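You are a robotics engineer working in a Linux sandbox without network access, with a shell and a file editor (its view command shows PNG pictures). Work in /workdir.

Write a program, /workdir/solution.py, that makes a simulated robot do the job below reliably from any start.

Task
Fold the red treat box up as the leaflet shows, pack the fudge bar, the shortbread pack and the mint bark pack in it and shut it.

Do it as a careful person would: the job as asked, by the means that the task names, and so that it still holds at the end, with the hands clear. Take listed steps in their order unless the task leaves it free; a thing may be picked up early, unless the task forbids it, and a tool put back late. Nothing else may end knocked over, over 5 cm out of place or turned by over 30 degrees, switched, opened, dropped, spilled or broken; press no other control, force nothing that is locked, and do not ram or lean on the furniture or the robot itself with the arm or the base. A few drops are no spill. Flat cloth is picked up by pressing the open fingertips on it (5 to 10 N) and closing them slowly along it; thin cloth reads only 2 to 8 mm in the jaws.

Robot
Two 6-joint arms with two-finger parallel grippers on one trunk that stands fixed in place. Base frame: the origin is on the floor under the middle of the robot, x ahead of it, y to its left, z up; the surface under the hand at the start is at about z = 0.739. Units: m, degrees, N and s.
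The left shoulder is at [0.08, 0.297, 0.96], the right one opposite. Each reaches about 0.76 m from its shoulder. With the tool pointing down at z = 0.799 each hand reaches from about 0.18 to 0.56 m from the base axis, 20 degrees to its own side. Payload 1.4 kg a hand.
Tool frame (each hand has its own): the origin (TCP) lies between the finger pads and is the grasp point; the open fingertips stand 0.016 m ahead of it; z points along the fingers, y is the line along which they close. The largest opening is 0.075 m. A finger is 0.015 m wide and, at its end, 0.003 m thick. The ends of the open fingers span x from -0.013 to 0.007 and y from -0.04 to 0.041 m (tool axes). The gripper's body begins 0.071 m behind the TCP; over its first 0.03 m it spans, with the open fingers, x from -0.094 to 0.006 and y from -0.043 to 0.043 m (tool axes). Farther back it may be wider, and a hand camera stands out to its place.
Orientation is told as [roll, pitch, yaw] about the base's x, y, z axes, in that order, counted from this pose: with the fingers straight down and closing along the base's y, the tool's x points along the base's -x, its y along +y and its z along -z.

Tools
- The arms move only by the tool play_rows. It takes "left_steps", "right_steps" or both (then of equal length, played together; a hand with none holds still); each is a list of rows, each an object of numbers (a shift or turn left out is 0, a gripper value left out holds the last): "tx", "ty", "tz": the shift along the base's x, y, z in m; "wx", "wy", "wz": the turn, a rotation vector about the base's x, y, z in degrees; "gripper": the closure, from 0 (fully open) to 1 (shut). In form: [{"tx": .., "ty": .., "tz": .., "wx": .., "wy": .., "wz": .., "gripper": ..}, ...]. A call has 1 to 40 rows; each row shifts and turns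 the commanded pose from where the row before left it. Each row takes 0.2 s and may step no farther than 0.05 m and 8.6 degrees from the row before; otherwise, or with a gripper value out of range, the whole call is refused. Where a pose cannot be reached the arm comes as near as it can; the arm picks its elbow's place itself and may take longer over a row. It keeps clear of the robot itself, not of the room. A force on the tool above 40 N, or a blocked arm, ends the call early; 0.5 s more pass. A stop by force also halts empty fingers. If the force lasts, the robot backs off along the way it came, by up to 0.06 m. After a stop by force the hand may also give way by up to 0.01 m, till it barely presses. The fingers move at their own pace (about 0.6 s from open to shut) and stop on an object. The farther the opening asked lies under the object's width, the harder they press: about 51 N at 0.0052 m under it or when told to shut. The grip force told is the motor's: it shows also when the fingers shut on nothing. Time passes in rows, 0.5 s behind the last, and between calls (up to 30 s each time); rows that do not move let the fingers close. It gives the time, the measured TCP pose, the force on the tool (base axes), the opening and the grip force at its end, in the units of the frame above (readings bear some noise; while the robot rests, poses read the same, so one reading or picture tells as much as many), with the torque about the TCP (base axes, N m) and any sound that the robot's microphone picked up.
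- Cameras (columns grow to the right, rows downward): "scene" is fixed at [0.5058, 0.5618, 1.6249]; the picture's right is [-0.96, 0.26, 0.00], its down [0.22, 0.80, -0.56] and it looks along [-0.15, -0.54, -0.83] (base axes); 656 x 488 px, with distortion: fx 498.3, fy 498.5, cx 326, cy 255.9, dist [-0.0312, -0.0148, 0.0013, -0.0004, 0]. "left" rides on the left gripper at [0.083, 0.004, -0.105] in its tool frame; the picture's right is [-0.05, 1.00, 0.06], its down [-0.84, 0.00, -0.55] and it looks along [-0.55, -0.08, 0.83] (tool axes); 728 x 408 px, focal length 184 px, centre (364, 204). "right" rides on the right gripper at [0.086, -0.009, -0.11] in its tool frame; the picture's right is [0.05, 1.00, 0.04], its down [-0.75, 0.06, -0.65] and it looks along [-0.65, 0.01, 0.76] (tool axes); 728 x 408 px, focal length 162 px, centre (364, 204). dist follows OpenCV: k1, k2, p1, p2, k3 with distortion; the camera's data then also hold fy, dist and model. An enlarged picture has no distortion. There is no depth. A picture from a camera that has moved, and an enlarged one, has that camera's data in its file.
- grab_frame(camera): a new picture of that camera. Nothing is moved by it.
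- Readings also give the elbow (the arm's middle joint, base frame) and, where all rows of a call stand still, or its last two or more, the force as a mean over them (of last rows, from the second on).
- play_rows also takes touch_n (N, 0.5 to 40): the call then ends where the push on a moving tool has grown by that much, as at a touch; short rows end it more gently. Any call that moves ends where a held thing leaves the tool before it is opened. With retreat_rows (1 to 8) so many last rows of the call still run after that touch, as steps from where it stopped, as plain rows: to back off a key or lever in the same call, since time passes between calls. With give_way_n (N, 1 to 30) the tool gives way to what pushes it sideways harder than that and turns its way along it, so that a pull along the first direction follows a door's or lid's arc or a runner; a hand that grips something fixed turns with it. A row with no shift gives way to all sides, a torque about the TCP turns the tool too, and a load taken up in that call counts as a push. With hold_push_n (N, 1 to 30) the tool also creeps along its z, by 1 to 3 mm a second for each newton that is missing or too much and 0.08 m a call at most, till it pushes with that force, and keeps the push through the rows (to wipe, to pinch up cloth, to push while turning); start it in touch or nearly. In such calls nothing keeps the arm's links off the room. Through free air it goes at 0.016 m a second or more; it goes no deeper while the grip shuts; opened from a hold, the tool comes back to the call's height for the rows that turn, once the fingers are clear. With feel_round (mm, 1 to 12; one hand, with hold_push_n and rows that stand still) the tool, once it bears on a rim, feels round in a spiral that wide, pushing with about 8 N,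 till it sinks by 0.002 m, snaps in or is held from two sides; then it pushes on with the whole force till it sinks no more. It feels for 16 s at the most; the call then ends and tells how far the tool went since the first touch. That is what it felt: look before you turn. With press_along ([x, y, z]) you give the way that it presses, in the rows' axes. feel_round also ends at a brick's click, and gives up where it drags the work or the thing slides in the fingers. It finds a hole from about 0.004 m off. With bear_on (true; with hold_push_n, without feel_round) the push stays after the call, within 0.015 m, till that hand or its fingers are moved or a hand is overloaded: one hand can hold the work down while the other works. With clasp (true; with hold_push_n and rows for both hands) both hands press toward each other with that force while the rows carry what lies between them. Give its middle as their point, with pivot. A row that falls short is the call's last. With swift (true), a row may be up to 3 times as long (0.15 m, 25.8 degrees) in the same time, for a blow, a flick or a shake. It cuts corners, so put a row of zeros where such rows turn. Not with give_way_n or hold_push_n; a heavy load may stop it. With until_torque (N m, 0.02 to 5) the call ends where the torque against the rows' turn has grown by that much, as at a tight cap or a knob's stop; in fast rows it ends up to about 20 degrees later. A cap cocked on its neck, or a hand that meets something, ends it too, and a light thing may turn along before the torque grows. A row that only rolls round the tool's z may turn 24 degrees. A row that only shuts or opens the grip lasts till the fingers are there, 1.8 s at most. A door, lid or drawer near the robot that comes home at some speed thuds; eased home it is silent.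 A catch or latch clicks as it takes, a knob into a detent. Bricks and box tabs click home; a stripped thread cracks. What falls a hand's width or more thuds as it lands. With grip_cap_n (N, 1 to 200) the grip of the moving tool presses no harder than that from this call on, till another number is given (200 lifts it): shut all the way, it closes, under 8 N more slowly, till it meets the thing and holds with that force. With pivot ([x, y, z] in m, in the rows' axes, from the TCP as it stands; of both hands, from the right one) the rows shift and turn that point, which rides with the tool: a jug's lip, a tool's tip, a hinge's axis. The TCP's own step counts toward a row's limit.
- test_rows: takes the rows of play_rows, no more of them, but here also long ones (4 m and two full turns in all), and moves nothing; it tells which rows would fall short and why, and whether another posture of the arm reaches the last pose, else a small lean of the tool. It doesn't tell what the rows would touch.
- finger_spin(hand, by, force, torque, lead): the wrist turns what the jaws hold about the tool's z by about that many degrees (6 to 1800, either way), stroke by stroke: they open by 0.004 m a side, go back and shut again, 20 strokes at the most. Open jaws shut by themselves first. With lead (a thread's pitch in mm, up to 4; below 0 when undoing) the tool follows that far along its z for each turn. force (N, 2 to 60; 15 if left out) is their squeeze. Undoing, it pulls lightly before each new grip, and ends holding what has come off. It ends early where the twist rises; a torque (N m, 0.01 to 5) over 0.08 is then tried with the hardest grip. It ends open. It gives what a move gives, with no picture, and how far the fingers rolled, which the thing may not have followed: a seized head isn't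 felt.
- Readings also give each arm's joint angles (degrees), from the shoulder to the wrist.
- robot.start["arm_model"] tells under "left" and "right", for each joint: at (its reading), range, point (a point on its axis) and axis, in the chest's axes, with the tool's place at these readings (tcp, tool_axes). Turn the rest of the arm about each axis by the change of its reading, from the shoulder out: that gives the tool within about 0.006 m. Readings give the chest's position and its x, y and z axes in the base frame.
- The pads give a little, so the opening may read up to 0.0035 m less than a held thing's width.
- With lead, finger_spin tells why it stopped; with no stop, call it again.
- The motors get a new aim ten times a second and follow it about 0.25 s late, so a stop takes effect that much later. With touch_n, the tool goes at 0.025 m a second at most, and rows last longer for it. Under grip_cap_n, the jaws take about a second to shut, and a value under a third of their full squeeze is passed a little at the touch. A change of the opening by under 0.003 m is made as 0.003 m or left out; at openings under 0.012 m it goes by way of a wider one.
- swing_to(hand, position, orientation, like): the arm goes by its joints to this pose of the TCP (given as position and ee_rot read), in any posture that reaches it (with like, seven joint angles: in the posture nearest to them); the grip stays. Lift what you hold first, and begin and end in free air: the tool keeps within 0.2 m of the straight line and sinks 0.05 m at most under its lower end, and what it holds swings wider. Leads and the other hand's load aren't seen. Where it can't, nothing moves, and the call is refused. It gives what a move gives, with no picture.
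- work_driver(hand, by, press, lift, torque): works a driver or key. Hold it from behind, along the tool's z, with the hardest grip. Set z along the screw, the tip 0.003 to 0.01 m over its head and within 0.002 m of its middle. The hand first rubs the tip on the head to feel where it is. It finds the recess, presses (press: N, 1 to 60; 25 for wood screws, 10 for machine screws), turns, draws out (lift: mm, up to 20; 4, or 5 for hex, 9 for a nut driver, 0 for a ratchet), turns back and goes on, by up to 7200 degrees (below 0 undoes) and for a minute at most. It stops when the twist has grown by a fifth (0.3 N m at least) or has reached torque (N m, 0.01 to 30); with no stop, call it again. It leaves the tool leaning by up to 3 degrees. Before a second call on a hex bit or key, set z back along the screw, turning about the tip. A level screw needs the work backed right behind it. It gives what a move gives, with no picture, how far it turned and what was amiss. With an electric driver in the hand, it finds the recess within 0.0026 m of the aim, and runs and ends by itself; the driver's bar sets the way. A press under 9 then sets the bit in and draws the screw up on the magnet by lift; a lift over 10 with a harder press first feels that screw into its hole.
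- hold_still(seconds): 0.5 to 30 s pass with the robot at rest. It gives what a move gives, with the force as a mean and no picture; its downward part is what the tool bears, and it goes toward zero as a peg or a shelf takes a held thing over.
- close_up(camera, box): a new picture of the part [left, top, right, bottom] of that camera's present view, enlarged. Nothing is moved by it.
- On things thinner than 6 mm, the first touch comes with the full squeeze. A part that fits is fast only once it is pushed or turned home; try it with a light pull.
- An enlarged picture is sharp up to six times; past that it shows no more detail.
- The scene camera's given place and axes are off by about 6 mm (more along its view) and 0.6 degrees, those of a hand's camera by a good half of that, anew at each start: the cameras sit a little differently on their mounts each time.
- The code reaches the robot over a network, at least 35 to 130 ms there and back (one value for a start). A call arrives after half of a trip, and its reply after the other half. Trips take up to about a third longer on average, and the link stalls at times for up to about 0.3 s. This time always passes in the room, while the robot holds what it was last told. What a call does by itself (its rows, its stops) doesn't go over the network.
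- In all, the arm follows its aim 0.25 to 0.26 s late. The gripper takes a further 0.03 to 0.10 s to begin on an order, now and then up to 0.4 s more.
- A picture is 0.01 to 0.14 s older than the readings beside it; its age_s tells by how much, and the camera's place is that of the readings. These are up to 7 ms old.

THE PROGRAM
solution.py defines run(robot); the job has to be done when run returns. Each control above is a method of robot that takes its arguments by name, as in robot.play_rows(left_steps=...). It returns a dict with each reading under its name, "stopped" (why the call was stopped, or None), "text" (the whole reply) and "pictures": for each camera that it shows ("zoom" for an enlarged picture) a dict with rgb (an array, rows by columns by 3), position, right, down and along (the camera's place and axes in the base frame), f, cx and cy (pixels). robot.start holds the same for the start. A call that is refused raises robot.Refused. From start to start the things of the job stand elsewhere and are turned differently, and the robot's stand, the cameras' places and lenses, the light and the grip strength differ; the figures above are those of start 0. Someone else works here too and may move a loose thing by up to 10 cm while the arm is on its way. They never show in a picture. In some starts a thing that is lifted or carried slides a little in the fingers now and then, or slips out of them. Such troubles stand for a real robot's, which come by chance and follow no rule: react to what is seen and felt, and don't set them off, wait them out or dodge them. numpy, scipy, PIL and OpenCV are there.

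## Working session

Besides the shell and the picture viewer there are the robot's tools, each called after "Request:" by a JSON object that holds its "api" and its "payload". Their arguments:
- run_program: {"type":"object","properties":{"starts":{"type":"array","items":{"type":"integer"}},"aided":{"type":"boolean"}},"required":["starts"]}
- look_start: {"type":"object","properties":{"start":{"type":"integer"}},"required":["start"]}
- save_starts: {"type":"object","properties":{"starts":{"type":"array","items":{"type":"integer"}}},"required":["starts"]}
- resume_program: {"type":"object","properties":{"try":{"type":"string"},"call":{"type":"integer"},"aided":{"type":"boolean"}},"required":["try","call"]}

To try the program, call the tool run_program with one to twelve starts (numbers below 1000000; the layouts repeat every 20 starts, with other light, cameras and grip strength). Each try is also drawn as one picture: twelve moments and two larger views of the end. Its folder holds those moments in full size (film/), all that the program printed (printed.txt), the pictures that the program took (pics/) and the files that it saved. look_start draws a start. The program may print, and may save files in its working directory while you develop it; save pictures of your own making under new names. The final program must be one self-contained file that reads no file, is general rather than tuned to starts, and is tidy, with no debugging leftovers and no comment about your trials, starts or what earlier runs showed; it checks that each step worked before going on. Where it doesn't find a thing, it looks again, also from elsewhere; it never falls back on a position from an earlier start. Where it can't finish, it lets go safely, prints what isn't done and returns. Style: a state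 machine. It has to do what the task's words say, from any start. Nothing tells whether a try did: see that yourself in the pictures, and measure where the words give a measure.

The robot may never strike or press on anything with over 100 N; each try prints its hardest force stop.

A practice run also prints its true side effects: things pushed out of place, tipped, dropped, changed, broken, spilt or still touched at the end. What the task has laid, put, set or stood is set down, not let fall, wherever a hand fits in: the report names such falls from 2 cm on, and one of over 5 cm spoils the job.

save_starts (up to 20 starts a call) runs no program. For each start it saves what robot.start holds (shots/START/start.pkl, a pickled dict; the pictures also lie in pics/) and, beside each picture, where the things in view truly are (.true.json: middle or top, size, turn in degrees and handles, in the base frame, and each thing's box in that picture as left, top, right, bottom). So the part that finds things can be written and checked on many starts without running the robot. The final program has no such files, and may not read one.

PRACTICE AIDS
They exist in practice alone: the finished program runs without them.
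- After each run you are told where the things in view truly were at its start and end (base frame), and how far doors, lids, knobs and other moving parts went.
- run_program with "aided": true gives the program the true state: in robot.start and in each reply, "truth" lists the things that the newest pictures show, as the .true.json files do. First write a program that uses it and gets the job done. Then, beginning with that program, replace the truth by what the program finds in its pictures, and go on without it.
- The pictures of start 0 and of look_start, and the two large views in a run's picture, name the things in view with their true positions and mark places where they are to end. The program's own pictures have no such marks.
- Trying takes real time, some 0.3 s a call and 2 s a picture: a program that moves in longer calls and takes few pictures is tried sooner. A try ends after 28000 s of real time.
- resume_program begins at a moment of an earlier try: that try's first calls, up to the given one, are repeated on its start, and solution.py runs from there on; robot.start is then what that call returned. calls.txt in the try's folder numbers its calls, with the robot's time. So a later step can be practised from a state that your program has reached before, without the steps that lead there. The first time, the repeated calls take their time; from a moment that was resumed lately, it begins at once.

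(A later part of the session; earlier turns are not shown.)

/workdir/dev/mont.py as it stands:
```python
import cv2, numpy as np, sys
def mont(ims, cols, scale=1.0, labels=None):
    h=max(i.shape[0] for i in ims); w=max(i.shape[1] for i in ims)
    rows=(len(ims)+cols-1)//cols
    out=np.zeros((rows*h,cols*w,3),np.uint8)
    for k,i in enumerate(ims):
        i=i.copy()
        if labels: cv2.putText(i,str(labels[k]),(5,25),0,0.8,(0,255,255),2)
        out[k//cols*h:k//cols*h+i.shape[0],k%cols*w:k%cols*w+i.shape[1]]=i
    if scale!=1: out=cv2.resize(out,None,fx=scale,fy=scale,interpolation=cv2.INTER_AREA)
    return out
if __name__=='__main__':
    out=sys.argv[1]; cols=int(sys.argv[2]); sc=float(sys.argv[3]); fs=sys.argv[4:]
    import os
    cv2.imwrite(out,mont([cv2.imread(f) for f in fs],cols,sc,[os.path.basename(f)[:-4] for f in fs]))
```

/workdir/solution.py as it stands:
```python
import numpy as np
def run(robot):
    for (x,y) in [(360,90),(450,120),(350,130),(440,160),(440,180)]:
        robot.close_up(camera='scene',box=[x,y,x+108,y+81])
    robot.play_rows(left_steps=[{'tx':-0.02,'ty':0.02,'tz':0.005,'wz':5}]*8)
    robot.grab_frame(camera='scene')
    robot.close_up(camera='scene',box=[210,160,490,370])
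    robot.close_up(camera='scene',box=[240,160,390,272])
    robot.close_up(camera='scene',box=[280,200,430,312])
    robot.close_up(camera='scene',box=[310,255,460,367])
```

Request:
{"api": "run_program", "payload": {"starts": [8], "aided": true}}

```text
start 8: the program ran to its end; ended at 3 s after 11 calls; force stops 0; side effects: none; picture: runs/004_start8/film.png
truly, at the start (base frame, m): red treat box middle [0.336, 0.338, 0.749], turned 1.0 degrees; fudge bar middle [0.088, 0.683, 0.758], turned -60.0 degrees; red treat box inside top [0.336, 0.34, 0.751], turned 1.0 degrees; shortbread pack middle [0.704, -0.086, 0.758], turned 37.0 degrees; mint bark pack middle [0.372, 0.757, 0.758], turned 93.0 degrees; red treat box left lid wing middle [0.233, 0.568, 0.749], turned to 0.0 degrees (shut 90.0, open 0.0); red treat box lid flap middle [0.333, 0.672, 0.749], turned to 0.0 degrees (shut 90.0, open 0.0); red treat box lid middle [0.334, 0.566, 0.749], turned to 0.0 degrees (shut 90.0, open 0.0); red treat box left back ear middle [0.224, 0.453, 0.749], turned to 0.0 degrees (shut 90.0, open 0.0); red treat box inner wall middle [0.338, 0.167, 0.749], turned to 0.0 degrees (shut 90.0, open 0.0); red treat box wall top middle [0.337, 0.194, 0.749], turned to -0.0 degrees (shut 90.0, open 0.0); red treat box back wall middle [0.335, 0.455, 0.749], turned to -0.0 degrees (shut 90.0, open 0.0); red treat box left front ear middle [0.226, 0.22, 0.749], turned to -0.0 degrees (shut 90.0, open 0.0); red treat box front wall middle [0.337, 0.222, 0.749], turned to -0.0 degrees (shut 90.0, open 0.0); red treat box right lid wing middle [0.435, 0.57, 0.749], turned to 0.0 degrees (shut 90.0, open 0.0); red treat box left side middle [0.225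, 0.337, 0.749], turned to 0.0 degrees (shut 90.0, open 0.0)
truly, at the end (base frame, m): red treat box middle [0.336, 0.338, 0.749], turned 1.0 degrees; fudge bar middle [0.088, 0.683, 0.758], turned -60.0 degrees; red treat box inside top [0.336, 0.34, 0.751], turned 1.0 degrees; shortbread pack middle [0.704, -0.086, 0.758], turned 37.0 degrees; mint bark pack middle [0.372, 0.757, 0.758], turned 93.0 degrees; red treat box inner wall middle [0.338, 0.167, 0.749], turned to 0.0 degrees (shut 90.0, open 0.0); red treat box wall top middle [0.337, 0.194, 0.749], turned to -0.0 degrees (shut 90.0, open 0.0); red treat box left lid wing middle [0.233, 0.568, 0.749], turned to 0.0 degrees (shut 90.0, open 0.0); red treat box left front ear middle [0.226, 0.22, 0.749], turned to -0.0 degrees (shut 90.0, open 0.0); red treat box front wall middle [0.337, 0.222, 0.749], turned to -0.0 degrees (shut 90.0, open 0.0); red treat box lid flap middle [0.333, 0.672, 0.749], turned to 0.0 degrees (shut 90.0, open 0.0); red treat box right front ear middle [0.448, 0.222, 0.749], turned to -0.0 degrees (shut 90.0, open 0.0); red treat box lid middle [0.334, 0.566, 0.749], turned to 0.0 degrees (shut 90.0, open 0.0); red treat box left back ear middle [0.224, 0.453, 0.749], turned to 0.0 degrees (shut 90.0, open 0.0); red treat box left side middle [0.225, 0.337, 0.749], turned to 0.0 degrees (shut 90.0, open 0.0); red treat box back wall middle [0.335, 0.455, 0.749], turned to -0.0 degrees (shut 90.0, open 0.0)
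truly, parts that move: red treat box left lid wing turns from 90 (shut) to 0 (open) degrees: 0 at the start, 0 to 0 on the way, 0 at the end; red treat box lid flap turns from 90 (shut) to 0 (open) degrees: 0 at the start, 0 to 0 on the way, 0 at the end; red treat box lid turns from 90 (shut) to 0 (open) degrees: 0 at the start, 0 to 0 on the way, 0 at the end; red treat box left back ear turns from 90 (shut) to 0 (open) degrees: 0 at the start, 0 to 0 on the way, 0 at the end; red treat box inner wall turns from 90 (shut) to 0 (open) degrees: 0 at the start, 0 to 0 on the way, 0 at the end; red treat box wall top turns from 90 (shut) to 0 (open) degrees: -0 at the start, -0 to -0 on the way, -0 at the end; red treat box back wall turns from 90 (shut) to 0 (open) degrees: -0 at the start, -0 to -0 on the way, -0 at the end; red treat box left front ear turns from 90 (shut) to 0 (open) degrees: -0 at the start, -0 to -0 on the way, -0 at the end
```

```bash
cd /workdir/runs/004_start8/pics; ls *.png; python3 ../../../dev/mont.py /workdir/dev/a.png 2 1.4 001_zoom.png 002_zoom.png 003_zoom.png 004_zoom.png;  python3 ../../../dev/mont.py /workdir/dev/b.png 2 1.2 008_zoom.png 009_zoom.png 010_zoom.png 011_zoom.png
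```

```text
000_left.png
000_right.png
000_scene.png
001_zoom.png
002_zoom.png
003_zoom.png
004_zoom.png
005_zoom.png
007_scene.png
008_zoom.png
009_zoom.png
010_zoom.png
011_zoom.png
```

View /workdir/dev/a.png

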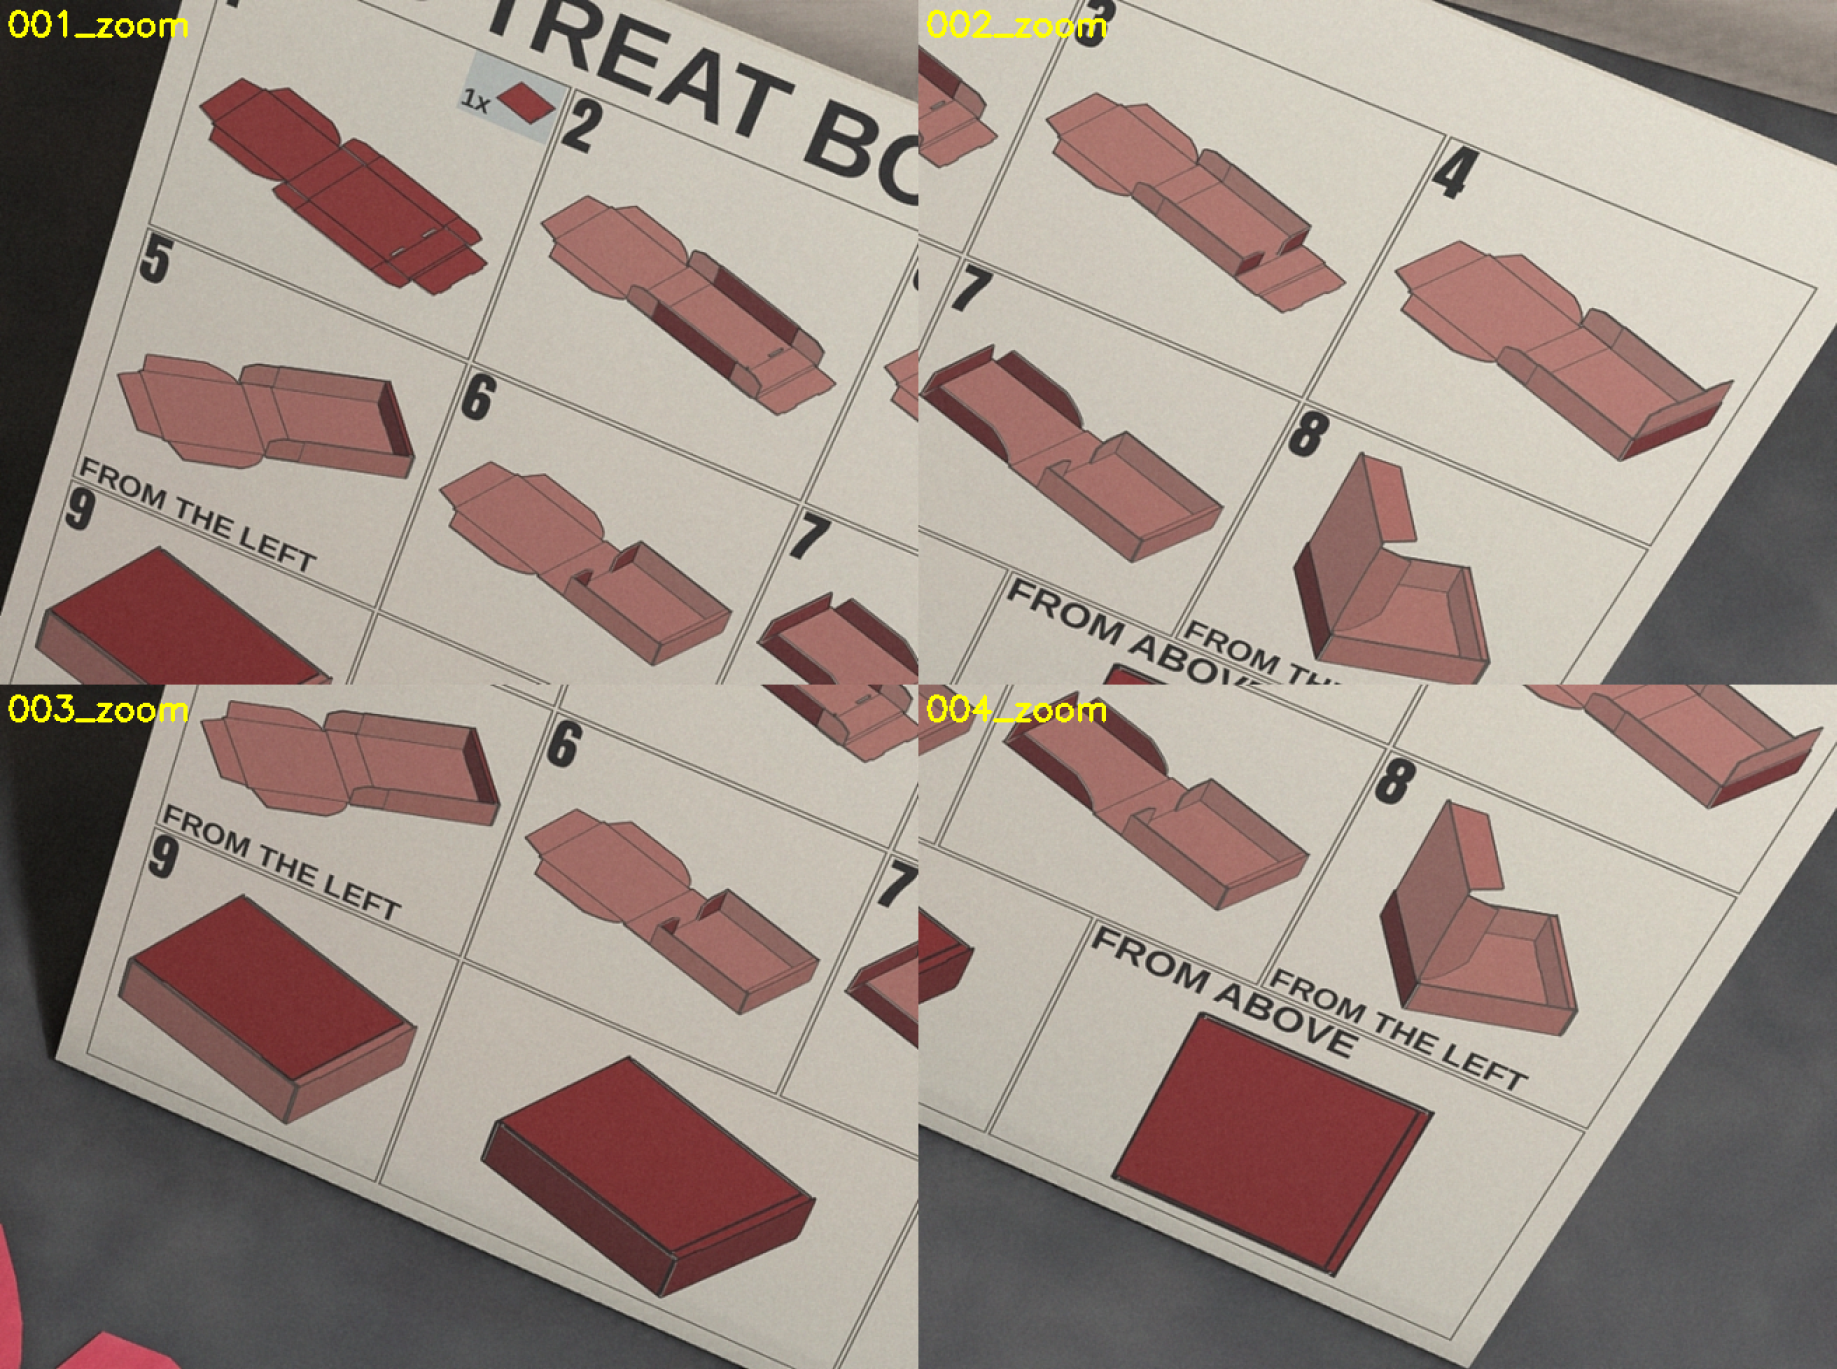

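View /workdir/dev/b.png

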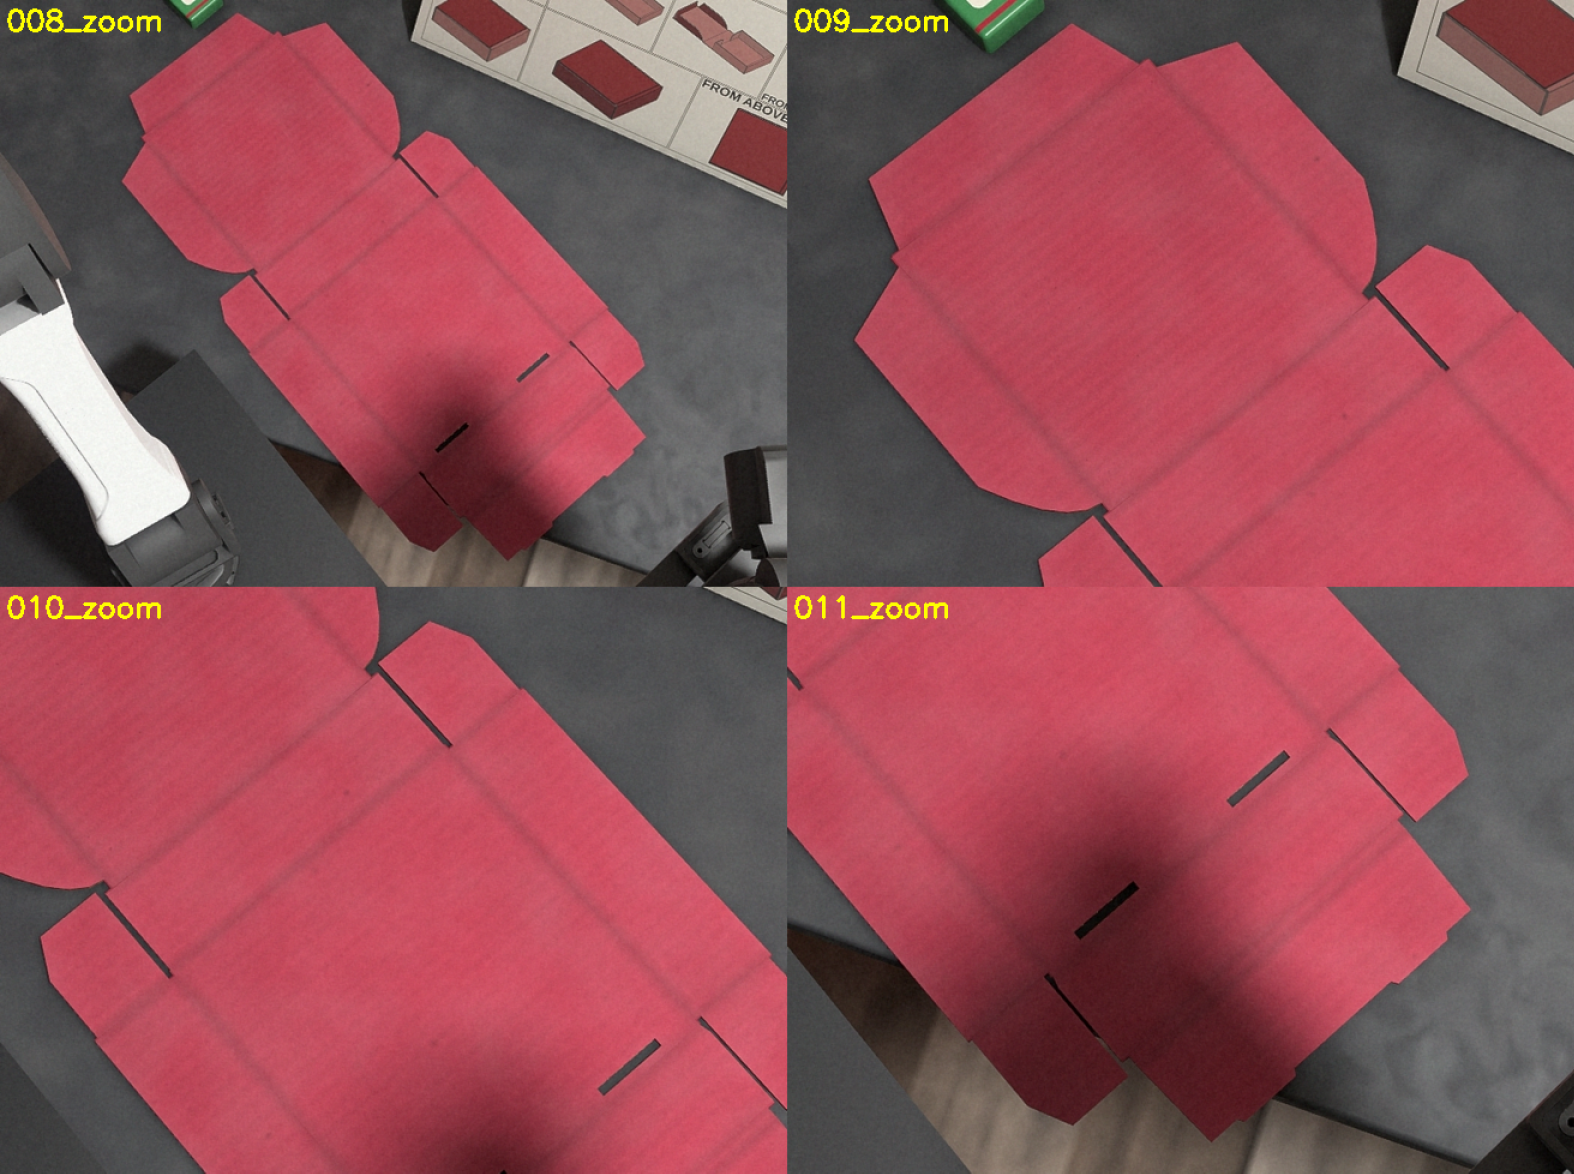

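```bash
cd /workdir; cat > dev/geo.py <<'E'
import json,pickle,numpy as np
from collections import defaultdict
S=[]
for k in range(20):
    T={}
    for c in ['scene','left','right']:
        for t in json.load(open(f'shots/{k}/pics/000_{c}.true.json'))['things']: T[t['name']]=t
    P={}
    for n,t in T.items():
        if not n.startswith('red treat box') or 'inside' in n: continue
        n=n[14:] or 'base'
        P[n+'.c']=t['centre']
        if 'pivot' in t: P[n+'.p']=t['pivot']
        if 'handles' in t: P[n+'.h']=t['handles'][0]
    S.append((T['red treat box'],P))
poses=[(np.array(b['centre']),np.radians(b['yaw'])) for b,P in S]
for it in range(10):
    acc=defaultdict(list)
    for (b,P),(c,a) in zip(S,poses):
        R=np.array([[np.cos(a),-np.sin(a),0],[np.sin(a),np.cos(a),0],[0,0,1]])
        for n,p in P.items(): acc[n].append(R.T@(np.array(p)-c))
    M={n:np.mean(v,0) for n,v in acc.items()}
    new=[]
    for (b,P) in S:
        A=np.array([M[n] for n in P]);B=np.array([P[n] for n in P])
        a0=A-A.mean(0);b0=B-B.mean(0)
        a=np.arctan2((a0[:,0]*b0[:,1]-a0[:,1]*b0[:,0]).sum(),(a0[:,:2]*b0[:,:2]).sum())
        R=np.array([[np.cos(a),-np.sin(a),0],[np.sin(a),np.cos(a),0],[0,0,1]])
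        new.append((B.mean(0)-R@A.mean(0),a))
    poses=new
for n in sorted(M): print(n,len(acc[n]),np.round(M[n]*1000,1),np.round(np.std(acc[n],0)*1000,1))
print(np.mean([[b['foot_top_z'][0]-c[2],b['foot_top_z'][1]-c[2]] for (b,P),(c,a) in zip(S,poses)],0))
pickle.dump(poses,open('dev/poses.pkl','wb'))
E
python3 dev/geo.py
cat > dev/rect.py <<'E'
import json,pickle,numpy as np,cv2,sys
sys.path.insert(0,'dev')
from mont import mont
def proj(cam,P):
    d=P-np.array(cam['position']); x=d@np.array(cam['right']); y=d@np.array(cam['down']); z=d@np.array(cam['along'])
    z=np.maximum(z,1e-3);x=x/z;y=y/z
    if 'dist' in cam:
        k1,k2,p1,p2,k3=cam['dist']; r2=np.minimum(x*x+y*y,1.2); s=1+k1*r2+k2*r2*r2+k3*r2**3
        x,y=x*s+2*p1*x*y+p2*(r2+2*x*x),y*s+p1*(r2+2*y*y)+2*p2*x*y
    return np.stack([cam['cx']+cam['f']*x,cam['cy']+cam.get('fy',cam['f'])*y],-1)
if __name__=='__main__':
    poses=pickle.load(open('dev/poses.pkl','rb'))
    ims=[]
    for k in range(20):
        d=pickle.load(open(f'shots/{k}/start.pkl','rb')); cam=d['pictures']['scene']
        s=0.004
        Y,X=np.meshgrid(np.arange(0.95,-0.95,-s),np.arange(1.05,-0.1,-s))
        P=np.stack([X,Y,X*0+poses[k][0][2]],-1); uv=proj(cam,P).astype(np.float32)
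        im=cv2.remap(cam['rgb'][...,::-1],uv[...,0],uv[...,1],cv2.INTER_LINEAR)
        f=lambda x,y:(int((0.95-y)/s),int((1.05-x)/s))
        for y in (0.3,-0.3):
            cv2.circle(im,f(0.06,y),3,(255,255,0),-1); cv2.circle(im,f(0.06,y),int(0.5/s),(255,255,0),1)
        cv2.circle(im,f(0,0),3,(0,255,0),-1)
        ims.append(im)
    cv2.imwrite('dev/a.png',mont(ims,4,1,list(range(20))))
E
python3 dev/rect.py
```

```text
back wall.c 20 [ -0.  116.6   0. ] [0.2 0.3 0. ]
back wall.p 20 [-0.1 91.8  0. ] [0.3 0.3 0. ]
base.c 20 [-0.  0.  0.] [0.3 0.3 0. ]
front wall.c 18 [-1.000e-01 -1.162e+02  0.000e+00] [0.3 0.3 0. ]
front wall.p 18 [ -0.1 -91.5   0. ] [0.3 0.2 0. ]
inner wall.c 16 [-1.000e-01 -1.714e+02  0.000e+00] [0.2 0.3 0. ]
inner wall.h 16 [   0.  -187.7    0. ] [0.2 0.3 0. ]
inner wall.p 16 [-1.000e-01 -1.474e+02  0.000e+00] [0.3 0.3 0. ]
left back ear.c 15 [-111.   115.9   -0. ] [0.3 0.2 0. ]
left back ear.h 15 [-101.2  136.9   -0. ] [0.3 0.2 0. ]
left back ear.p 15 [-111.7   88.5   -0. ] [0.3 0.3 0. ]
left front ear.c 12 [-111.  -117.4    0. ] [0.3 0.3 0. ]
left front ear.h 12 [-101.3 -140.2    0. ] [0.2 0.2 0. ]
left front ear.p 12 [-111.7  -88.2    0. ] [0.2 0.2 0. ]
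left lid wing.c 14 [-101.1  230.7   -0. ] [0.2 0.2 0. ]
left lid wing.h 14 [-115.   241.7   -0. ] [0.3 0.3 0. ]
left lid wing.p 14 [-82.1 227.7  -0. ] [0.2 0.2 0. ]
left side.c 13 [-1.111e+02  1.000e-01 -0.000e+00] [0.2 0.3 0. ]
left side.p 13 [-86.5   0.3  -0. ] [0.2 0.3 0. ]
lid flap.c 13 [  0. 334.  -0.] [0.3 0.2 0. ]
lid flap.h 13 [ -0.  346.8  -0. ] [0.3 0.3 0. ]
lid flap.p 13 [ 2.000e-01  3.138e+02 -0.000e+00] [0.2 0.3 0. ]
lid.c 19 [-1.000e-01  2.274e+02  0.000e+00] [0.2 0.3 0. ]
lid.p 19 [  0.  140.7   0. ] [0.3 0.2 0. ]
right back ear.c 16 [111.  115.8   0. ] [0.3 0.3 0. ]
right back ear.h 16 [106.8 136.9   0. ] [0.2 0.3 0. ]
right back ear.p 16 [111.8  88.3   0. ] [0.2 0.3 0. ]
right front ear.c 14 [ 111.  -117.5    0. ] [0.3 0.3 0. ]
right front ear.h 14 [ 106.6 -140.     0. ] [0.2 0.3 0. ]
right front ear.p 14 [111.5 -88.1   0. ] [0.2 0.3 0. ]
right lid wing.c 16 [101.2 230.6   0. ] [0.3 0.2 0. ]
right lid wing.h 16 [115.1 241.9   0. ] [0.3 0.2 0. ]
right lid wing.p 16 [ 82.  227.6   0. ] [0.3 0.3 0. ]
right side.c 16 [1.11e+02 1.00e-01 0.00e+00] [0.3 0.3 0. ]
right side.p 16 [86.4  0.1  0. ] [0.3 0.3 0. ]
wall top.c 17 [  -0.2 -144.1    0. ] [0.3 0.3 0. ]
wall top.p 17 [   0.  -140.4    0. ] [0.3 0.2 0. ]
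[-0.00135  0.00165]
```

View /workdir/dev/a.png

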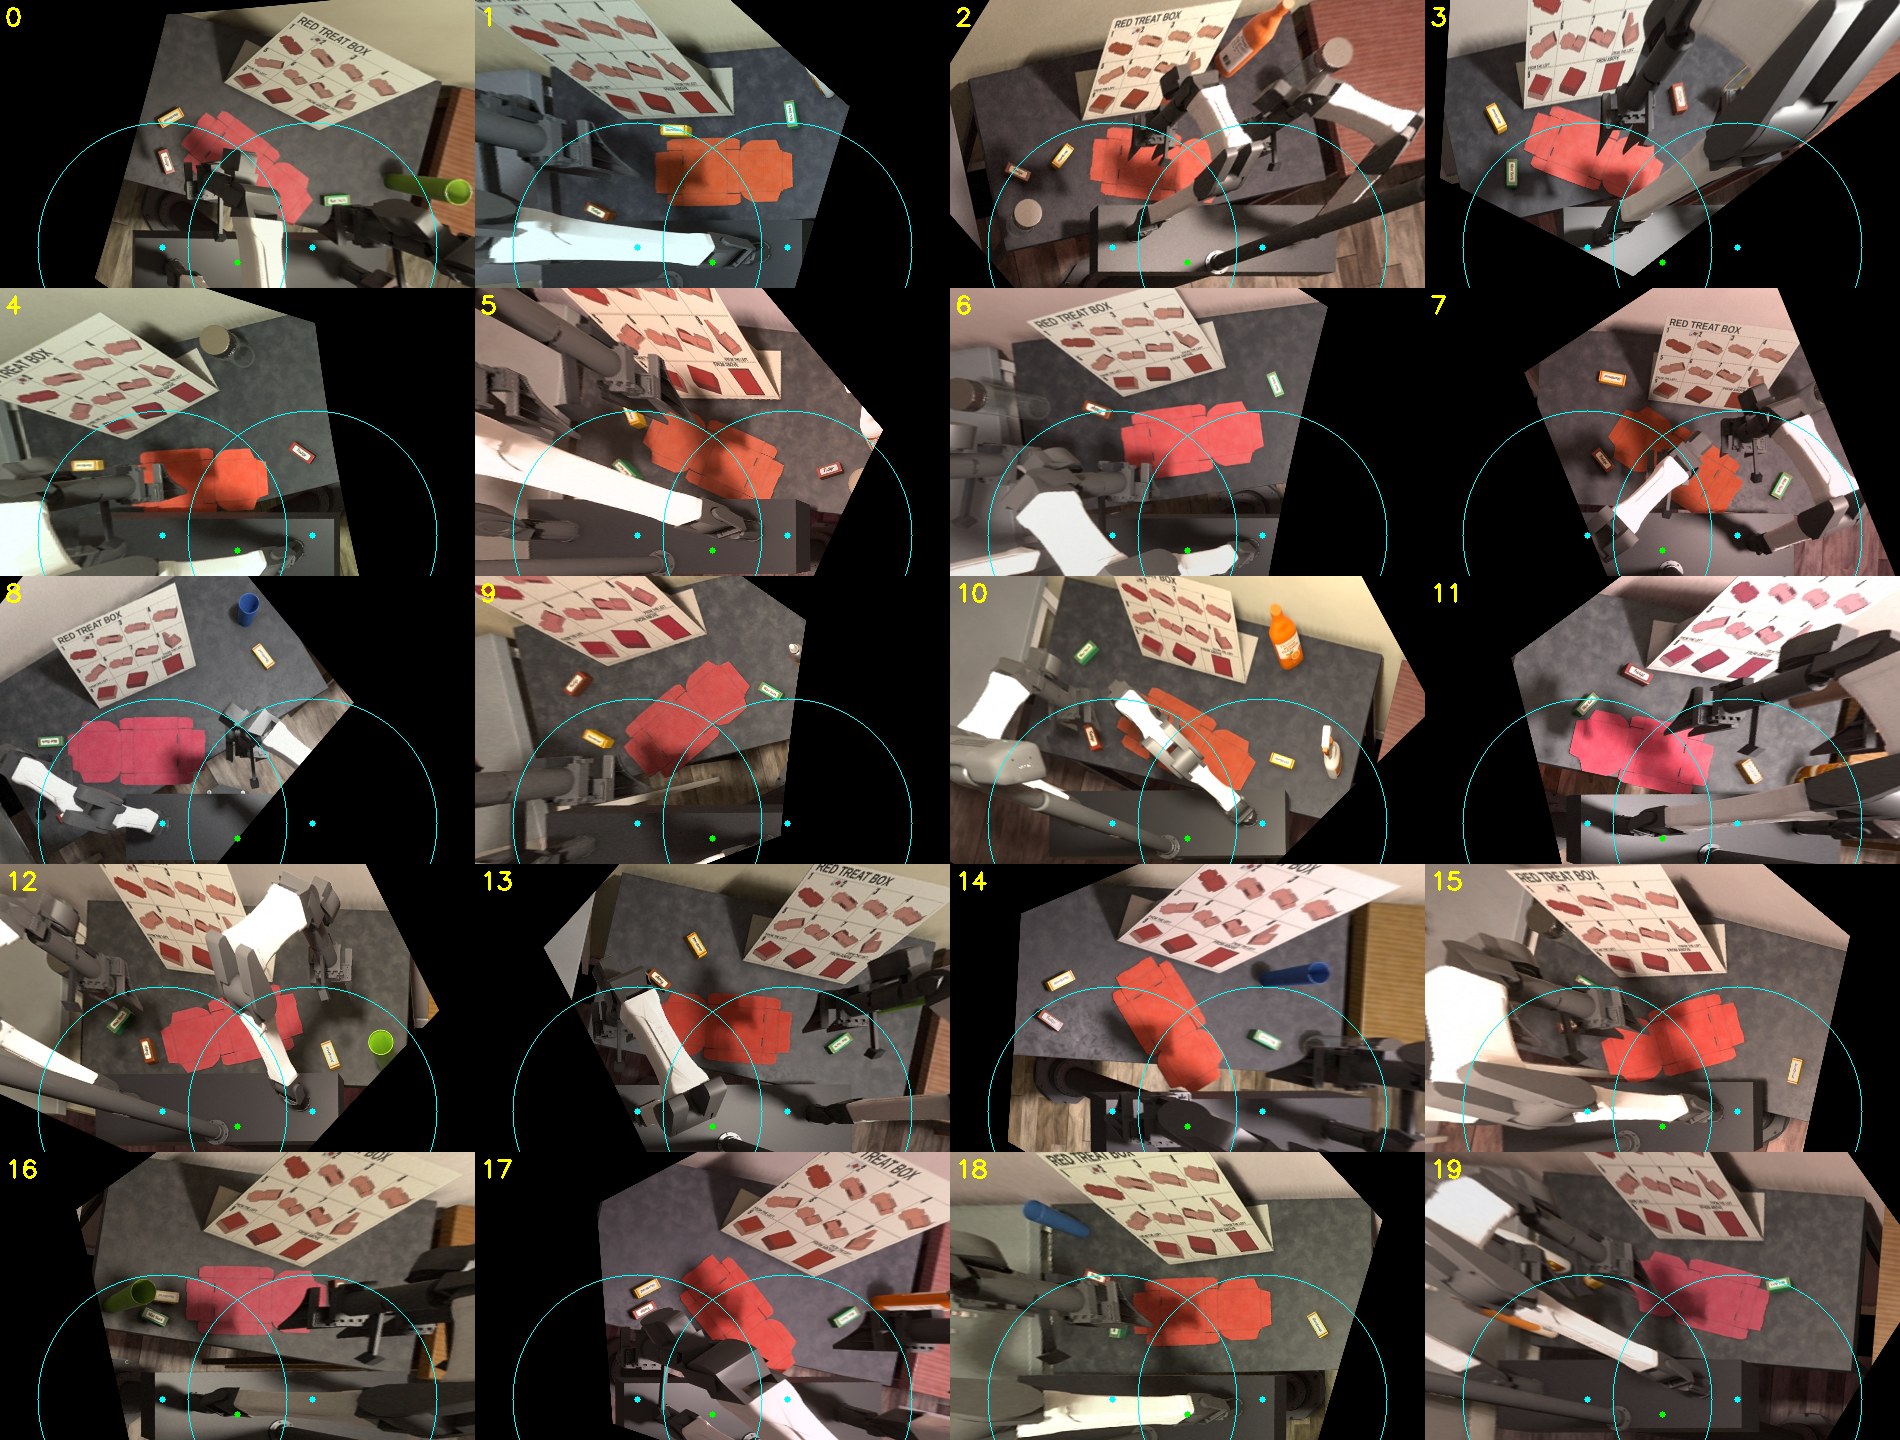

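```bash
cd /workdir; cat > dev/outline.py <<'E'
import json,pickle,numpy as np,cv2,sys
sys.path.insert(0,'dev')
from rect import proj
poses=pickle.load(open('dev/poses.pkl','rb'))
c,a=poses[8]
R=np.array([[np.cos(a),-np.sin(a),0],[np.sin(a),np.cos(a),0],[0,0,1]])
s=0.00025
U,V=np.meshgrid(np.arange(-0.17,0.17,s),np.arange(-0.23,0.39,s),indexing='ij')
P=np.stack([U,V,U*0+0.0015],-1)@R.T+c
acc=0;w=0
for n in (8,9,10,11):
    cam=json.load(open(f'runs/004_start8/pics/{n:03d}_zoom.json')); im=cv2.imread(f'runs/004_start8/pics/{n:03d}_zoom.png').astype(np.float32)
    uv=proj(cam,P).astype(np.float32)-0.5
    m=cv2.remap(np.ones(im.shape,np.float32),uv[...,0],uv[...,1],cv2.INTER_LINEAR)*(0.01 if n==8 else 1)
    acc=acc+cv2.remap(im,uv[...,0],uv[...,1],cv2.INTER_LINEAR,borderMode=cv2.BORDER_REPLICATE)*m; w=w+m
im=(acc/np.maximum(w,1e-6))
red=(im[...,2]-im[...,1])/(im[...,2]+im[...,1]+5)
mask=(cv2.GaussianBlur(red,(0,0),1.5)>0.27).astype(np.uint8)
cs,_=cv2.findContours(mask,cv2.RETR_CCOMP,cv2.CHAIN_APPROX_NONE)
cs=sorted(cs,key=cv2.contourArea)[::-1]
for cc in cs[:6]:
    ap=cv2.approxPolyDP(cc,2.5,True)[:,0]
    print(cv2.contourArea(cc),[(round(-170+p[1]*s*1000,1),round(-230+p[0]*s*1000,1)) for p in ap.tolist()])
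cv2.imwrite('dev/a.png',cv2.resize(im,None,fx=0.6,fy=0.6,interpolation=cv2.INTER_AREA))
E
python3 dev/outline.py
```

```text
2076656.5 [(-64.5, -206.5), (-49.8, -206.8), (-46.5, -209.8), (-31.2, -209.8), (-27.7, -210.8), (-17.8, -210.2), (-14.0, -207.2), (44.0, -206.5), (49.0, -209.5), (78.0, -209.5), (82.3, -206.5), (95.5, -206.5), (96.5, -205.8), (99.2, -155.0), (103.5, -153.2), (104.0, -148.8), (104.8, -149.8), (105.2, -159.5), (106.0, -160.0), (137.8, -160.2), (140.0, -159.0), (149.0, -140.8), (149.0, -102.8), (150.8, -100.5), (150.2, 73.2), (148.3, 77.2), (148.3, 111.5), (137.5, 131.2), (106.2, 131.8), (104.2, 130.8), (104.0, 77.5), (102.8, 76.8), (101.2, 80.0), (101.2, 126.2), (100.2, 128.0), (97.5, 129.2), (98.5, 134.0), (105.2, 135.5), (112.0, 140.0), (121.5, 150.3), (129.5, 162.5), (137.0, 177.8), (137.0, 275.5), (135.8, 277.2), (98.0, 292.0), (96.5, 298.5), (92.0, 299.8), (90.8, 301.0), (80.0, 337.5), (78.2, 339.2), (-49.8, 338.5), (-52.0, 336.8), (-62.2, 301.0), (-63.2, 299.5), (-68.0, 298.0), (-69.2, 291.8), (-107.0, 276.2), (-108.2, 274.0), (-107.8, 176.8), (-99.5, 160.5), (-91.0, 148.0), (-83.2, 139.8), (-74.8, 134.5), (-69.2, 133.5), (-68.0, 129.5), (-71.8, 125.8), (-71.5, 79.8), (-73.2, 76.0), (-74.5, 76.8), (-74.8, 129.5), (-75.5, 130.5), (-108.0, 130.5), (-111.0, 126.5), (-118.5, 110.8), (-118.2, 78.8), (-120.2, 73.0), (-120.0, -48.8), (-121.5, -57.5), (-119.5, -101.5), (-117.8, -102.8), (-117.5, -140.8), (-107.5, -160.2), (-75.0, -160.5), (-74.2, -159.5), (-74.2, -138.2), (-73.2, -138.5), (-72.5, -140.0), (-72.5, -153.5), (-68.2, -155.5), (-66.2, -192.0)]
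2740.0 [(44.5, -98.0), (44.8, -96.2), (46.2, -95.0), (79.2, -94.8), (81.0, -96.5), (81.0, -98.2), (79.8, -99.8), (47.5, -100.0)]
1561.0 [(-49.5, -98.2), (-49.0, -96.5), (-45.2, -95.8), (-21.5, -96.0), (-15.0, -97.2), (-15.8, -98.8), (-48.2, -99.2)]
876.5 [(40.0, 366.5), (65.3, 367.8), (65.8, 368.8), (64.2, 370.3), (40.5, 368.3)]
240.0 [(104.0, -110.0), (102.2, -105.8), (103.5, -102.0), (105.0, -103.8)]
31.5 [(104.2, -139.8), (104.0, -136.8)][ WARN:0@0.950] global loadsave.cpp:1063 imwrite_ Unsupported depth image for selected encoder is fallbacked to CV_8U.
```

View /workdir/dev/a.png

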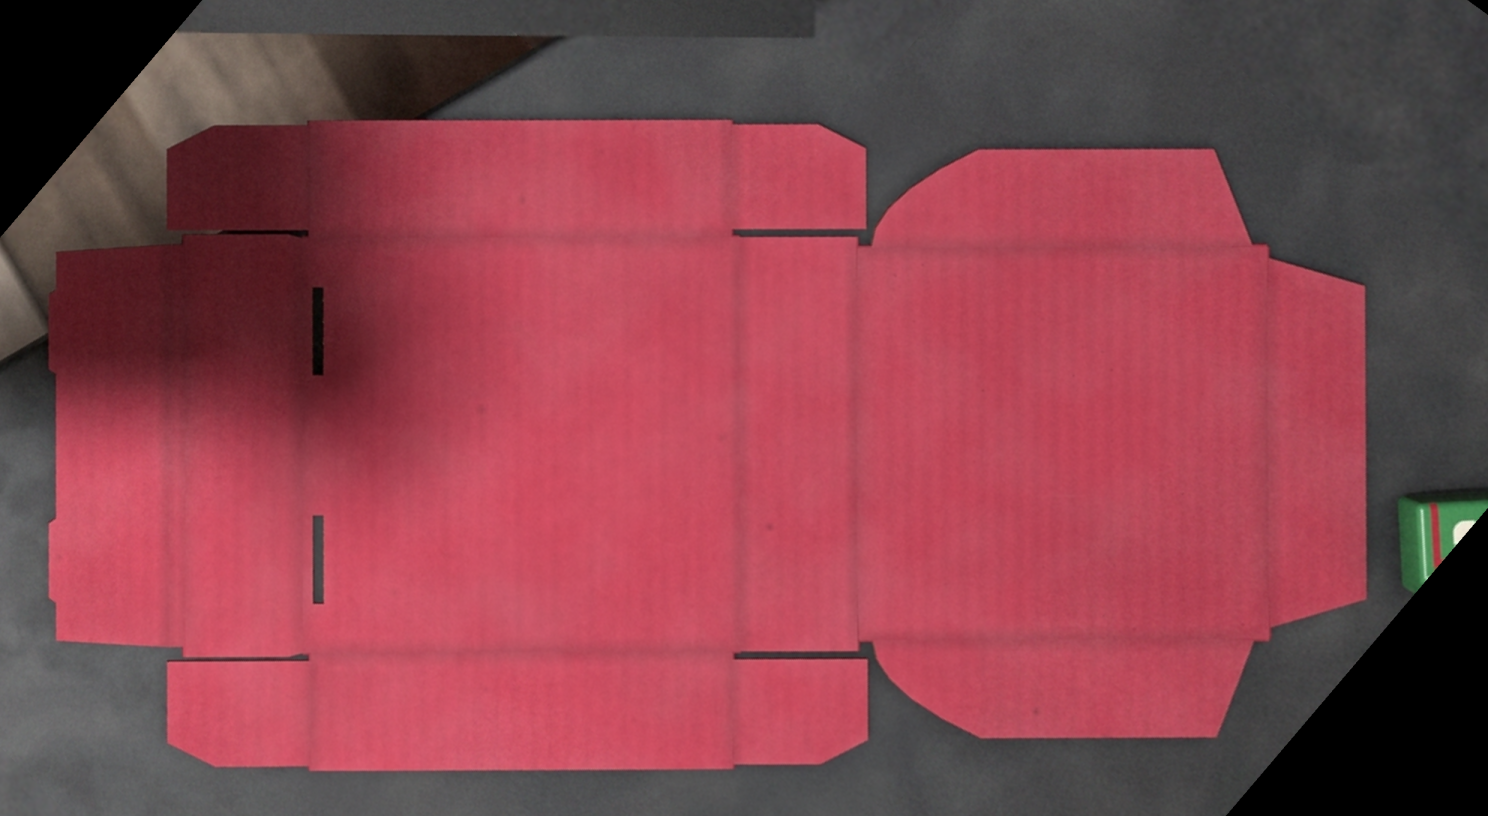

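```bash
cd /workdir; mkdir -p src; cat > src/a_kin.py <<'E'
import math

import cv2
import numpy as np
from scipy.spatial.transform import Rotation

MM = 0.001
UP = np.array([0.0, 0.0, 1.0])
TOOL_DOWN = np.diag([-1.0, 1.0, -1.0])


def unit(v):
    v = np.asarray(v, float)
    return v / np.linalg.norm(v)


def rotvec_matrix(w):
    return cv2.Rodrigues(np.asarray(w, float))[0]


def matrix_rotvec(R):
    return Rotation.from_matrix(R).as_rotvec()


def turn(axis, degrees):
    return rotvec_matrix(unit(axis) * math.radians(degrees))


def pose(R=None, p=None):
    T = np.eye(4)
    if R is not None:
        T[:3, :3] = R
    if p is not None:
        T[:3, 3] = p
    return T


def inverse(T):
    return pose(T[:3, :3].T, -T[:3, :3].T @ T[:3, 3])


def apply(T, points):
    return np.asarray(points, float) @ T[:3, :3].T + T[:3, 3]


def about(point, axis, degrees):
    R = turn(axis, degrees)
    return pose(R, np.asarray(point, float) - R @ point)


def blend(A, B, s):
    w = matrix_rotvec(B[:3, :3] @ A[:3, :3].T)
    return pose(rotvec_matrix(w * s) @ A[:3, :3], A[:3, 3] + s * (B[:3, 3] - A[:3, 3]))


def gap(A, B):
    """Shift and rotation vector (radians) that lead from pose A to pose B."""
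    return np.r_[B[:3, 3] - A[:3, 3], matrix_rotvec(B[:3, :3] @ A[:3, :3].T)]


class Chain:
    """Kinematics of one arm; joint angles in radians."""
    JOINTS = [0, 1, 3, 4, 5, 6]

    def __init__(self, model, chest):
        j = self.JOINTS
        self.at = np.radians(model['at'])[j]
        self.low, self.high = np.radians(model['range'])[j].T
        self.points = apply(chest, np.array(model['point'])[j])
        self.axes = np.array([unit(chest[:3, :3] @ model['axis'][i]) for i in j])
        axes = Rotation.from_matrix(np.array(model['tool_axes']).T).as_matrix()
        self.tool = chest @ pose(axes, model['tcp'])

    def frames(self, q):
        T = np.eye(4)
        points, axes = np.empty((6, 3)), np.empty((6, 3))
        for i in range(6):
            points[i] = T[:3, :3] @ self.points[i] + T[:3, 3]
            axes[i] = T[:3, :3] @ self.axes[i]
            R = rotvec_matrix(self.axes[i] * (q[i] - self.at[i]))
            T = T @ pose(R, self.points[i] - R @ self.points[i])
        return T @ self.tool, points, axes

    def forward(self, q):
        return self.frames(q)[0]

    def jacobian(self, q):
        T, points, axes = self.frames(q)
        return T, np.vstack([np.cross(axes, T[:3, 3] - points).T, axes.T])

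    def solve(self, target, q):
        q = np.array(q, float)
        weight = np.array([1, 1, 1, 0.2, 0.2, 0.2])
        for _ in range(40):
            T, J = self.jacobian(q)
            error = gap(T, target) * weight
            if np.linalg.norm(error) < 2e-5:
                break
            J = J * weight[:, None]
            step = J.T @ np.linalg.solve(J @ J.T + 1e-4 * np.eye(6), error)
            q = np.clip(q + step / max(1.0, np.abs(step).max() / 0.5), self.low, self.high)
        return q, np.linalg.norm(error)
E
cat > dev/x0.py <<'E'

import pickle, json
np.set_printoptions(precision=1, suppress=True, linewidth=200)
def read_pose(r,s):
    return pose(Rotation.from_euler('xyz',r[s+'_ee_rot'],degrees=True).as_matrix()@TOOL_DOWN, r[s+'_position'])
def read_q(r,s): return np.radians(r[s+'_joint angles'])[Chain.JOINTS]
class Bot:
    def __init__(s,robot):
        s.robot=robot; s.r=robot.start
        s.cmd={h:read_pose(s.r,h) for h in ('left','right')}
        chest=pose(np.array(s.r['chest axes']).T,s.r['chest position'])
        s.chain={h:Chain(s.r['arm_model'][h],chest) for h in s.cmd}
        s.log=[]
    def go(s,left=None,right=None,v=0.03,w=7,grip=None,wait=0,say=True,**kw):
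        T={h:(t if isinstance(t,list) else [t]) for h,t in (('left',left),('right',right)) if t is not None}
        rows={h:[] for h in T}
        for k in range(max(len(t) for t in T.values())):
            g={h:gap(s.cmd[h],T[h][min(k,len(T[h])-1)]) for h in T}
            n=max(1,max(math.ceil(max(np.linalg.norm(x[:3])/v,np.degrees(np.linalg.norm(x[3:]))/w)-1e-6) for x in g.values()))
            for h in T:
                d=np.r_[g[h][:3],np.degrees(g[h][3:])]/n
                row=dict(zip(('tx','ty','tz','wx','wy','wz'),map(float,d)))
                if grip is not None: row['gripper']=grip
                rows[h]+=[row]*n; s.cmd[h]=T[h][min(k,len(T[h])-1)].copy()
        for h in T: rows[h]+=[{'tx':0.0}]*wait
        for i in range(0,len(rows[h]),40):
            s.r=s.robot.play_rows(**{h+'_steps':rows[h][i:i+40] for h in T},**kw)
            if s.r['stopped']: print('STOPPED',s.r['stopped'])
        if say:
          for h in T:
            m=read_pose(s.r,h); e=gap(s.cmd[h],m); q=read_q(s.r,h)
            qc,_=s.chain[h].solve(s.cmd[h],q)
            f=gap(m,s.chain[h].forward(q))
            print(h[0],'p',m[:3,3]*1000,'err',e[:3]*1000,np.degrees(e[3:]),'dq',np.degrees(q-qc),'F',s.r[h+'_contact_force'],'fk',f[:3]*1000)
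        return s.r
    def snap(s,cam,box=None):
        r=s.robot.grab_frame(camera=cam) if box is None else s.robot.close_up(camera=cam,box=[float(b) for b in box])
        s.log.append((cam,box,r)); return r
    def save(s): pickle.dump(s.log,open('log.pkl','wb'))
def down(x,y,z,yaw=0,pitch=0,roll=0):
    return pose(turn(UP,yaw)@turn([0,1,0],pitch)@turn([1,0,0],roll)@TOOL_DOWN,[x,y,z])
def proj(cam,P):
    d=np.asarray(P)-np.array(cam['position']); x=d@np.array(cam['right']); y=d@np.array(cam['down']); z=d@np.array(cam['along'])
    return np.stack([cam['cx']+cam['f']*x/z,cam['cy']+cam['f']*y/z],-1)
def around(cam,P,size):
    c=proj(cam,P); h=size*cam['f']/np.linalg.norm(np.asarray(P)-cam['position'])/2
    return [max(0,c[0]-h*1.34),max(0,c[1]-h),min(656,c[0]+h*1.34),min(488,c[1]+h)]
E
cat > dev/e1.py <<'E'

def run(robot):
    b=Bot(robot); sc=robot.start['pictures']['scene']
    b.go(down(0.3,0.35,0.95),down(0.35,-0.1,0.9))
    b.go(right=down(0.35,-0.1,0.9),wait=3)
    b.go(right=down(0.35,-0.1,0.9),wait=10)
    for yaw in (-90,-45,0,45,90,135):
        b.go(right=down(0.40,-0.1,0.80,yaw+12),grip=0 if yaw%90==0 else 1,wait=2)
        r=b.snap('scene',around(sc,[0.40,-0.1,0.89],0.3))
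    print(r['text'], r.keys())
    r=b.snap('right')
    print(r['text'], r.keys())
    b.go(right=down(0.40,-0.1,0.80,0),grip=0)
    r=b.snap('right')
    for d in ([1,0,0],[0,1,0],[0,0,1]):
        for sg in (1,-1):
            for k in range(4):
                T=b.cmd['right'].copy(); T[:3,3]+=np.array(d)*sg*0.003
                b.go(right=T)
    b.save()
E
cat src/a_kin.py dev/x0.py dev/e1.py > solution.py
```

```text
(no output)
```

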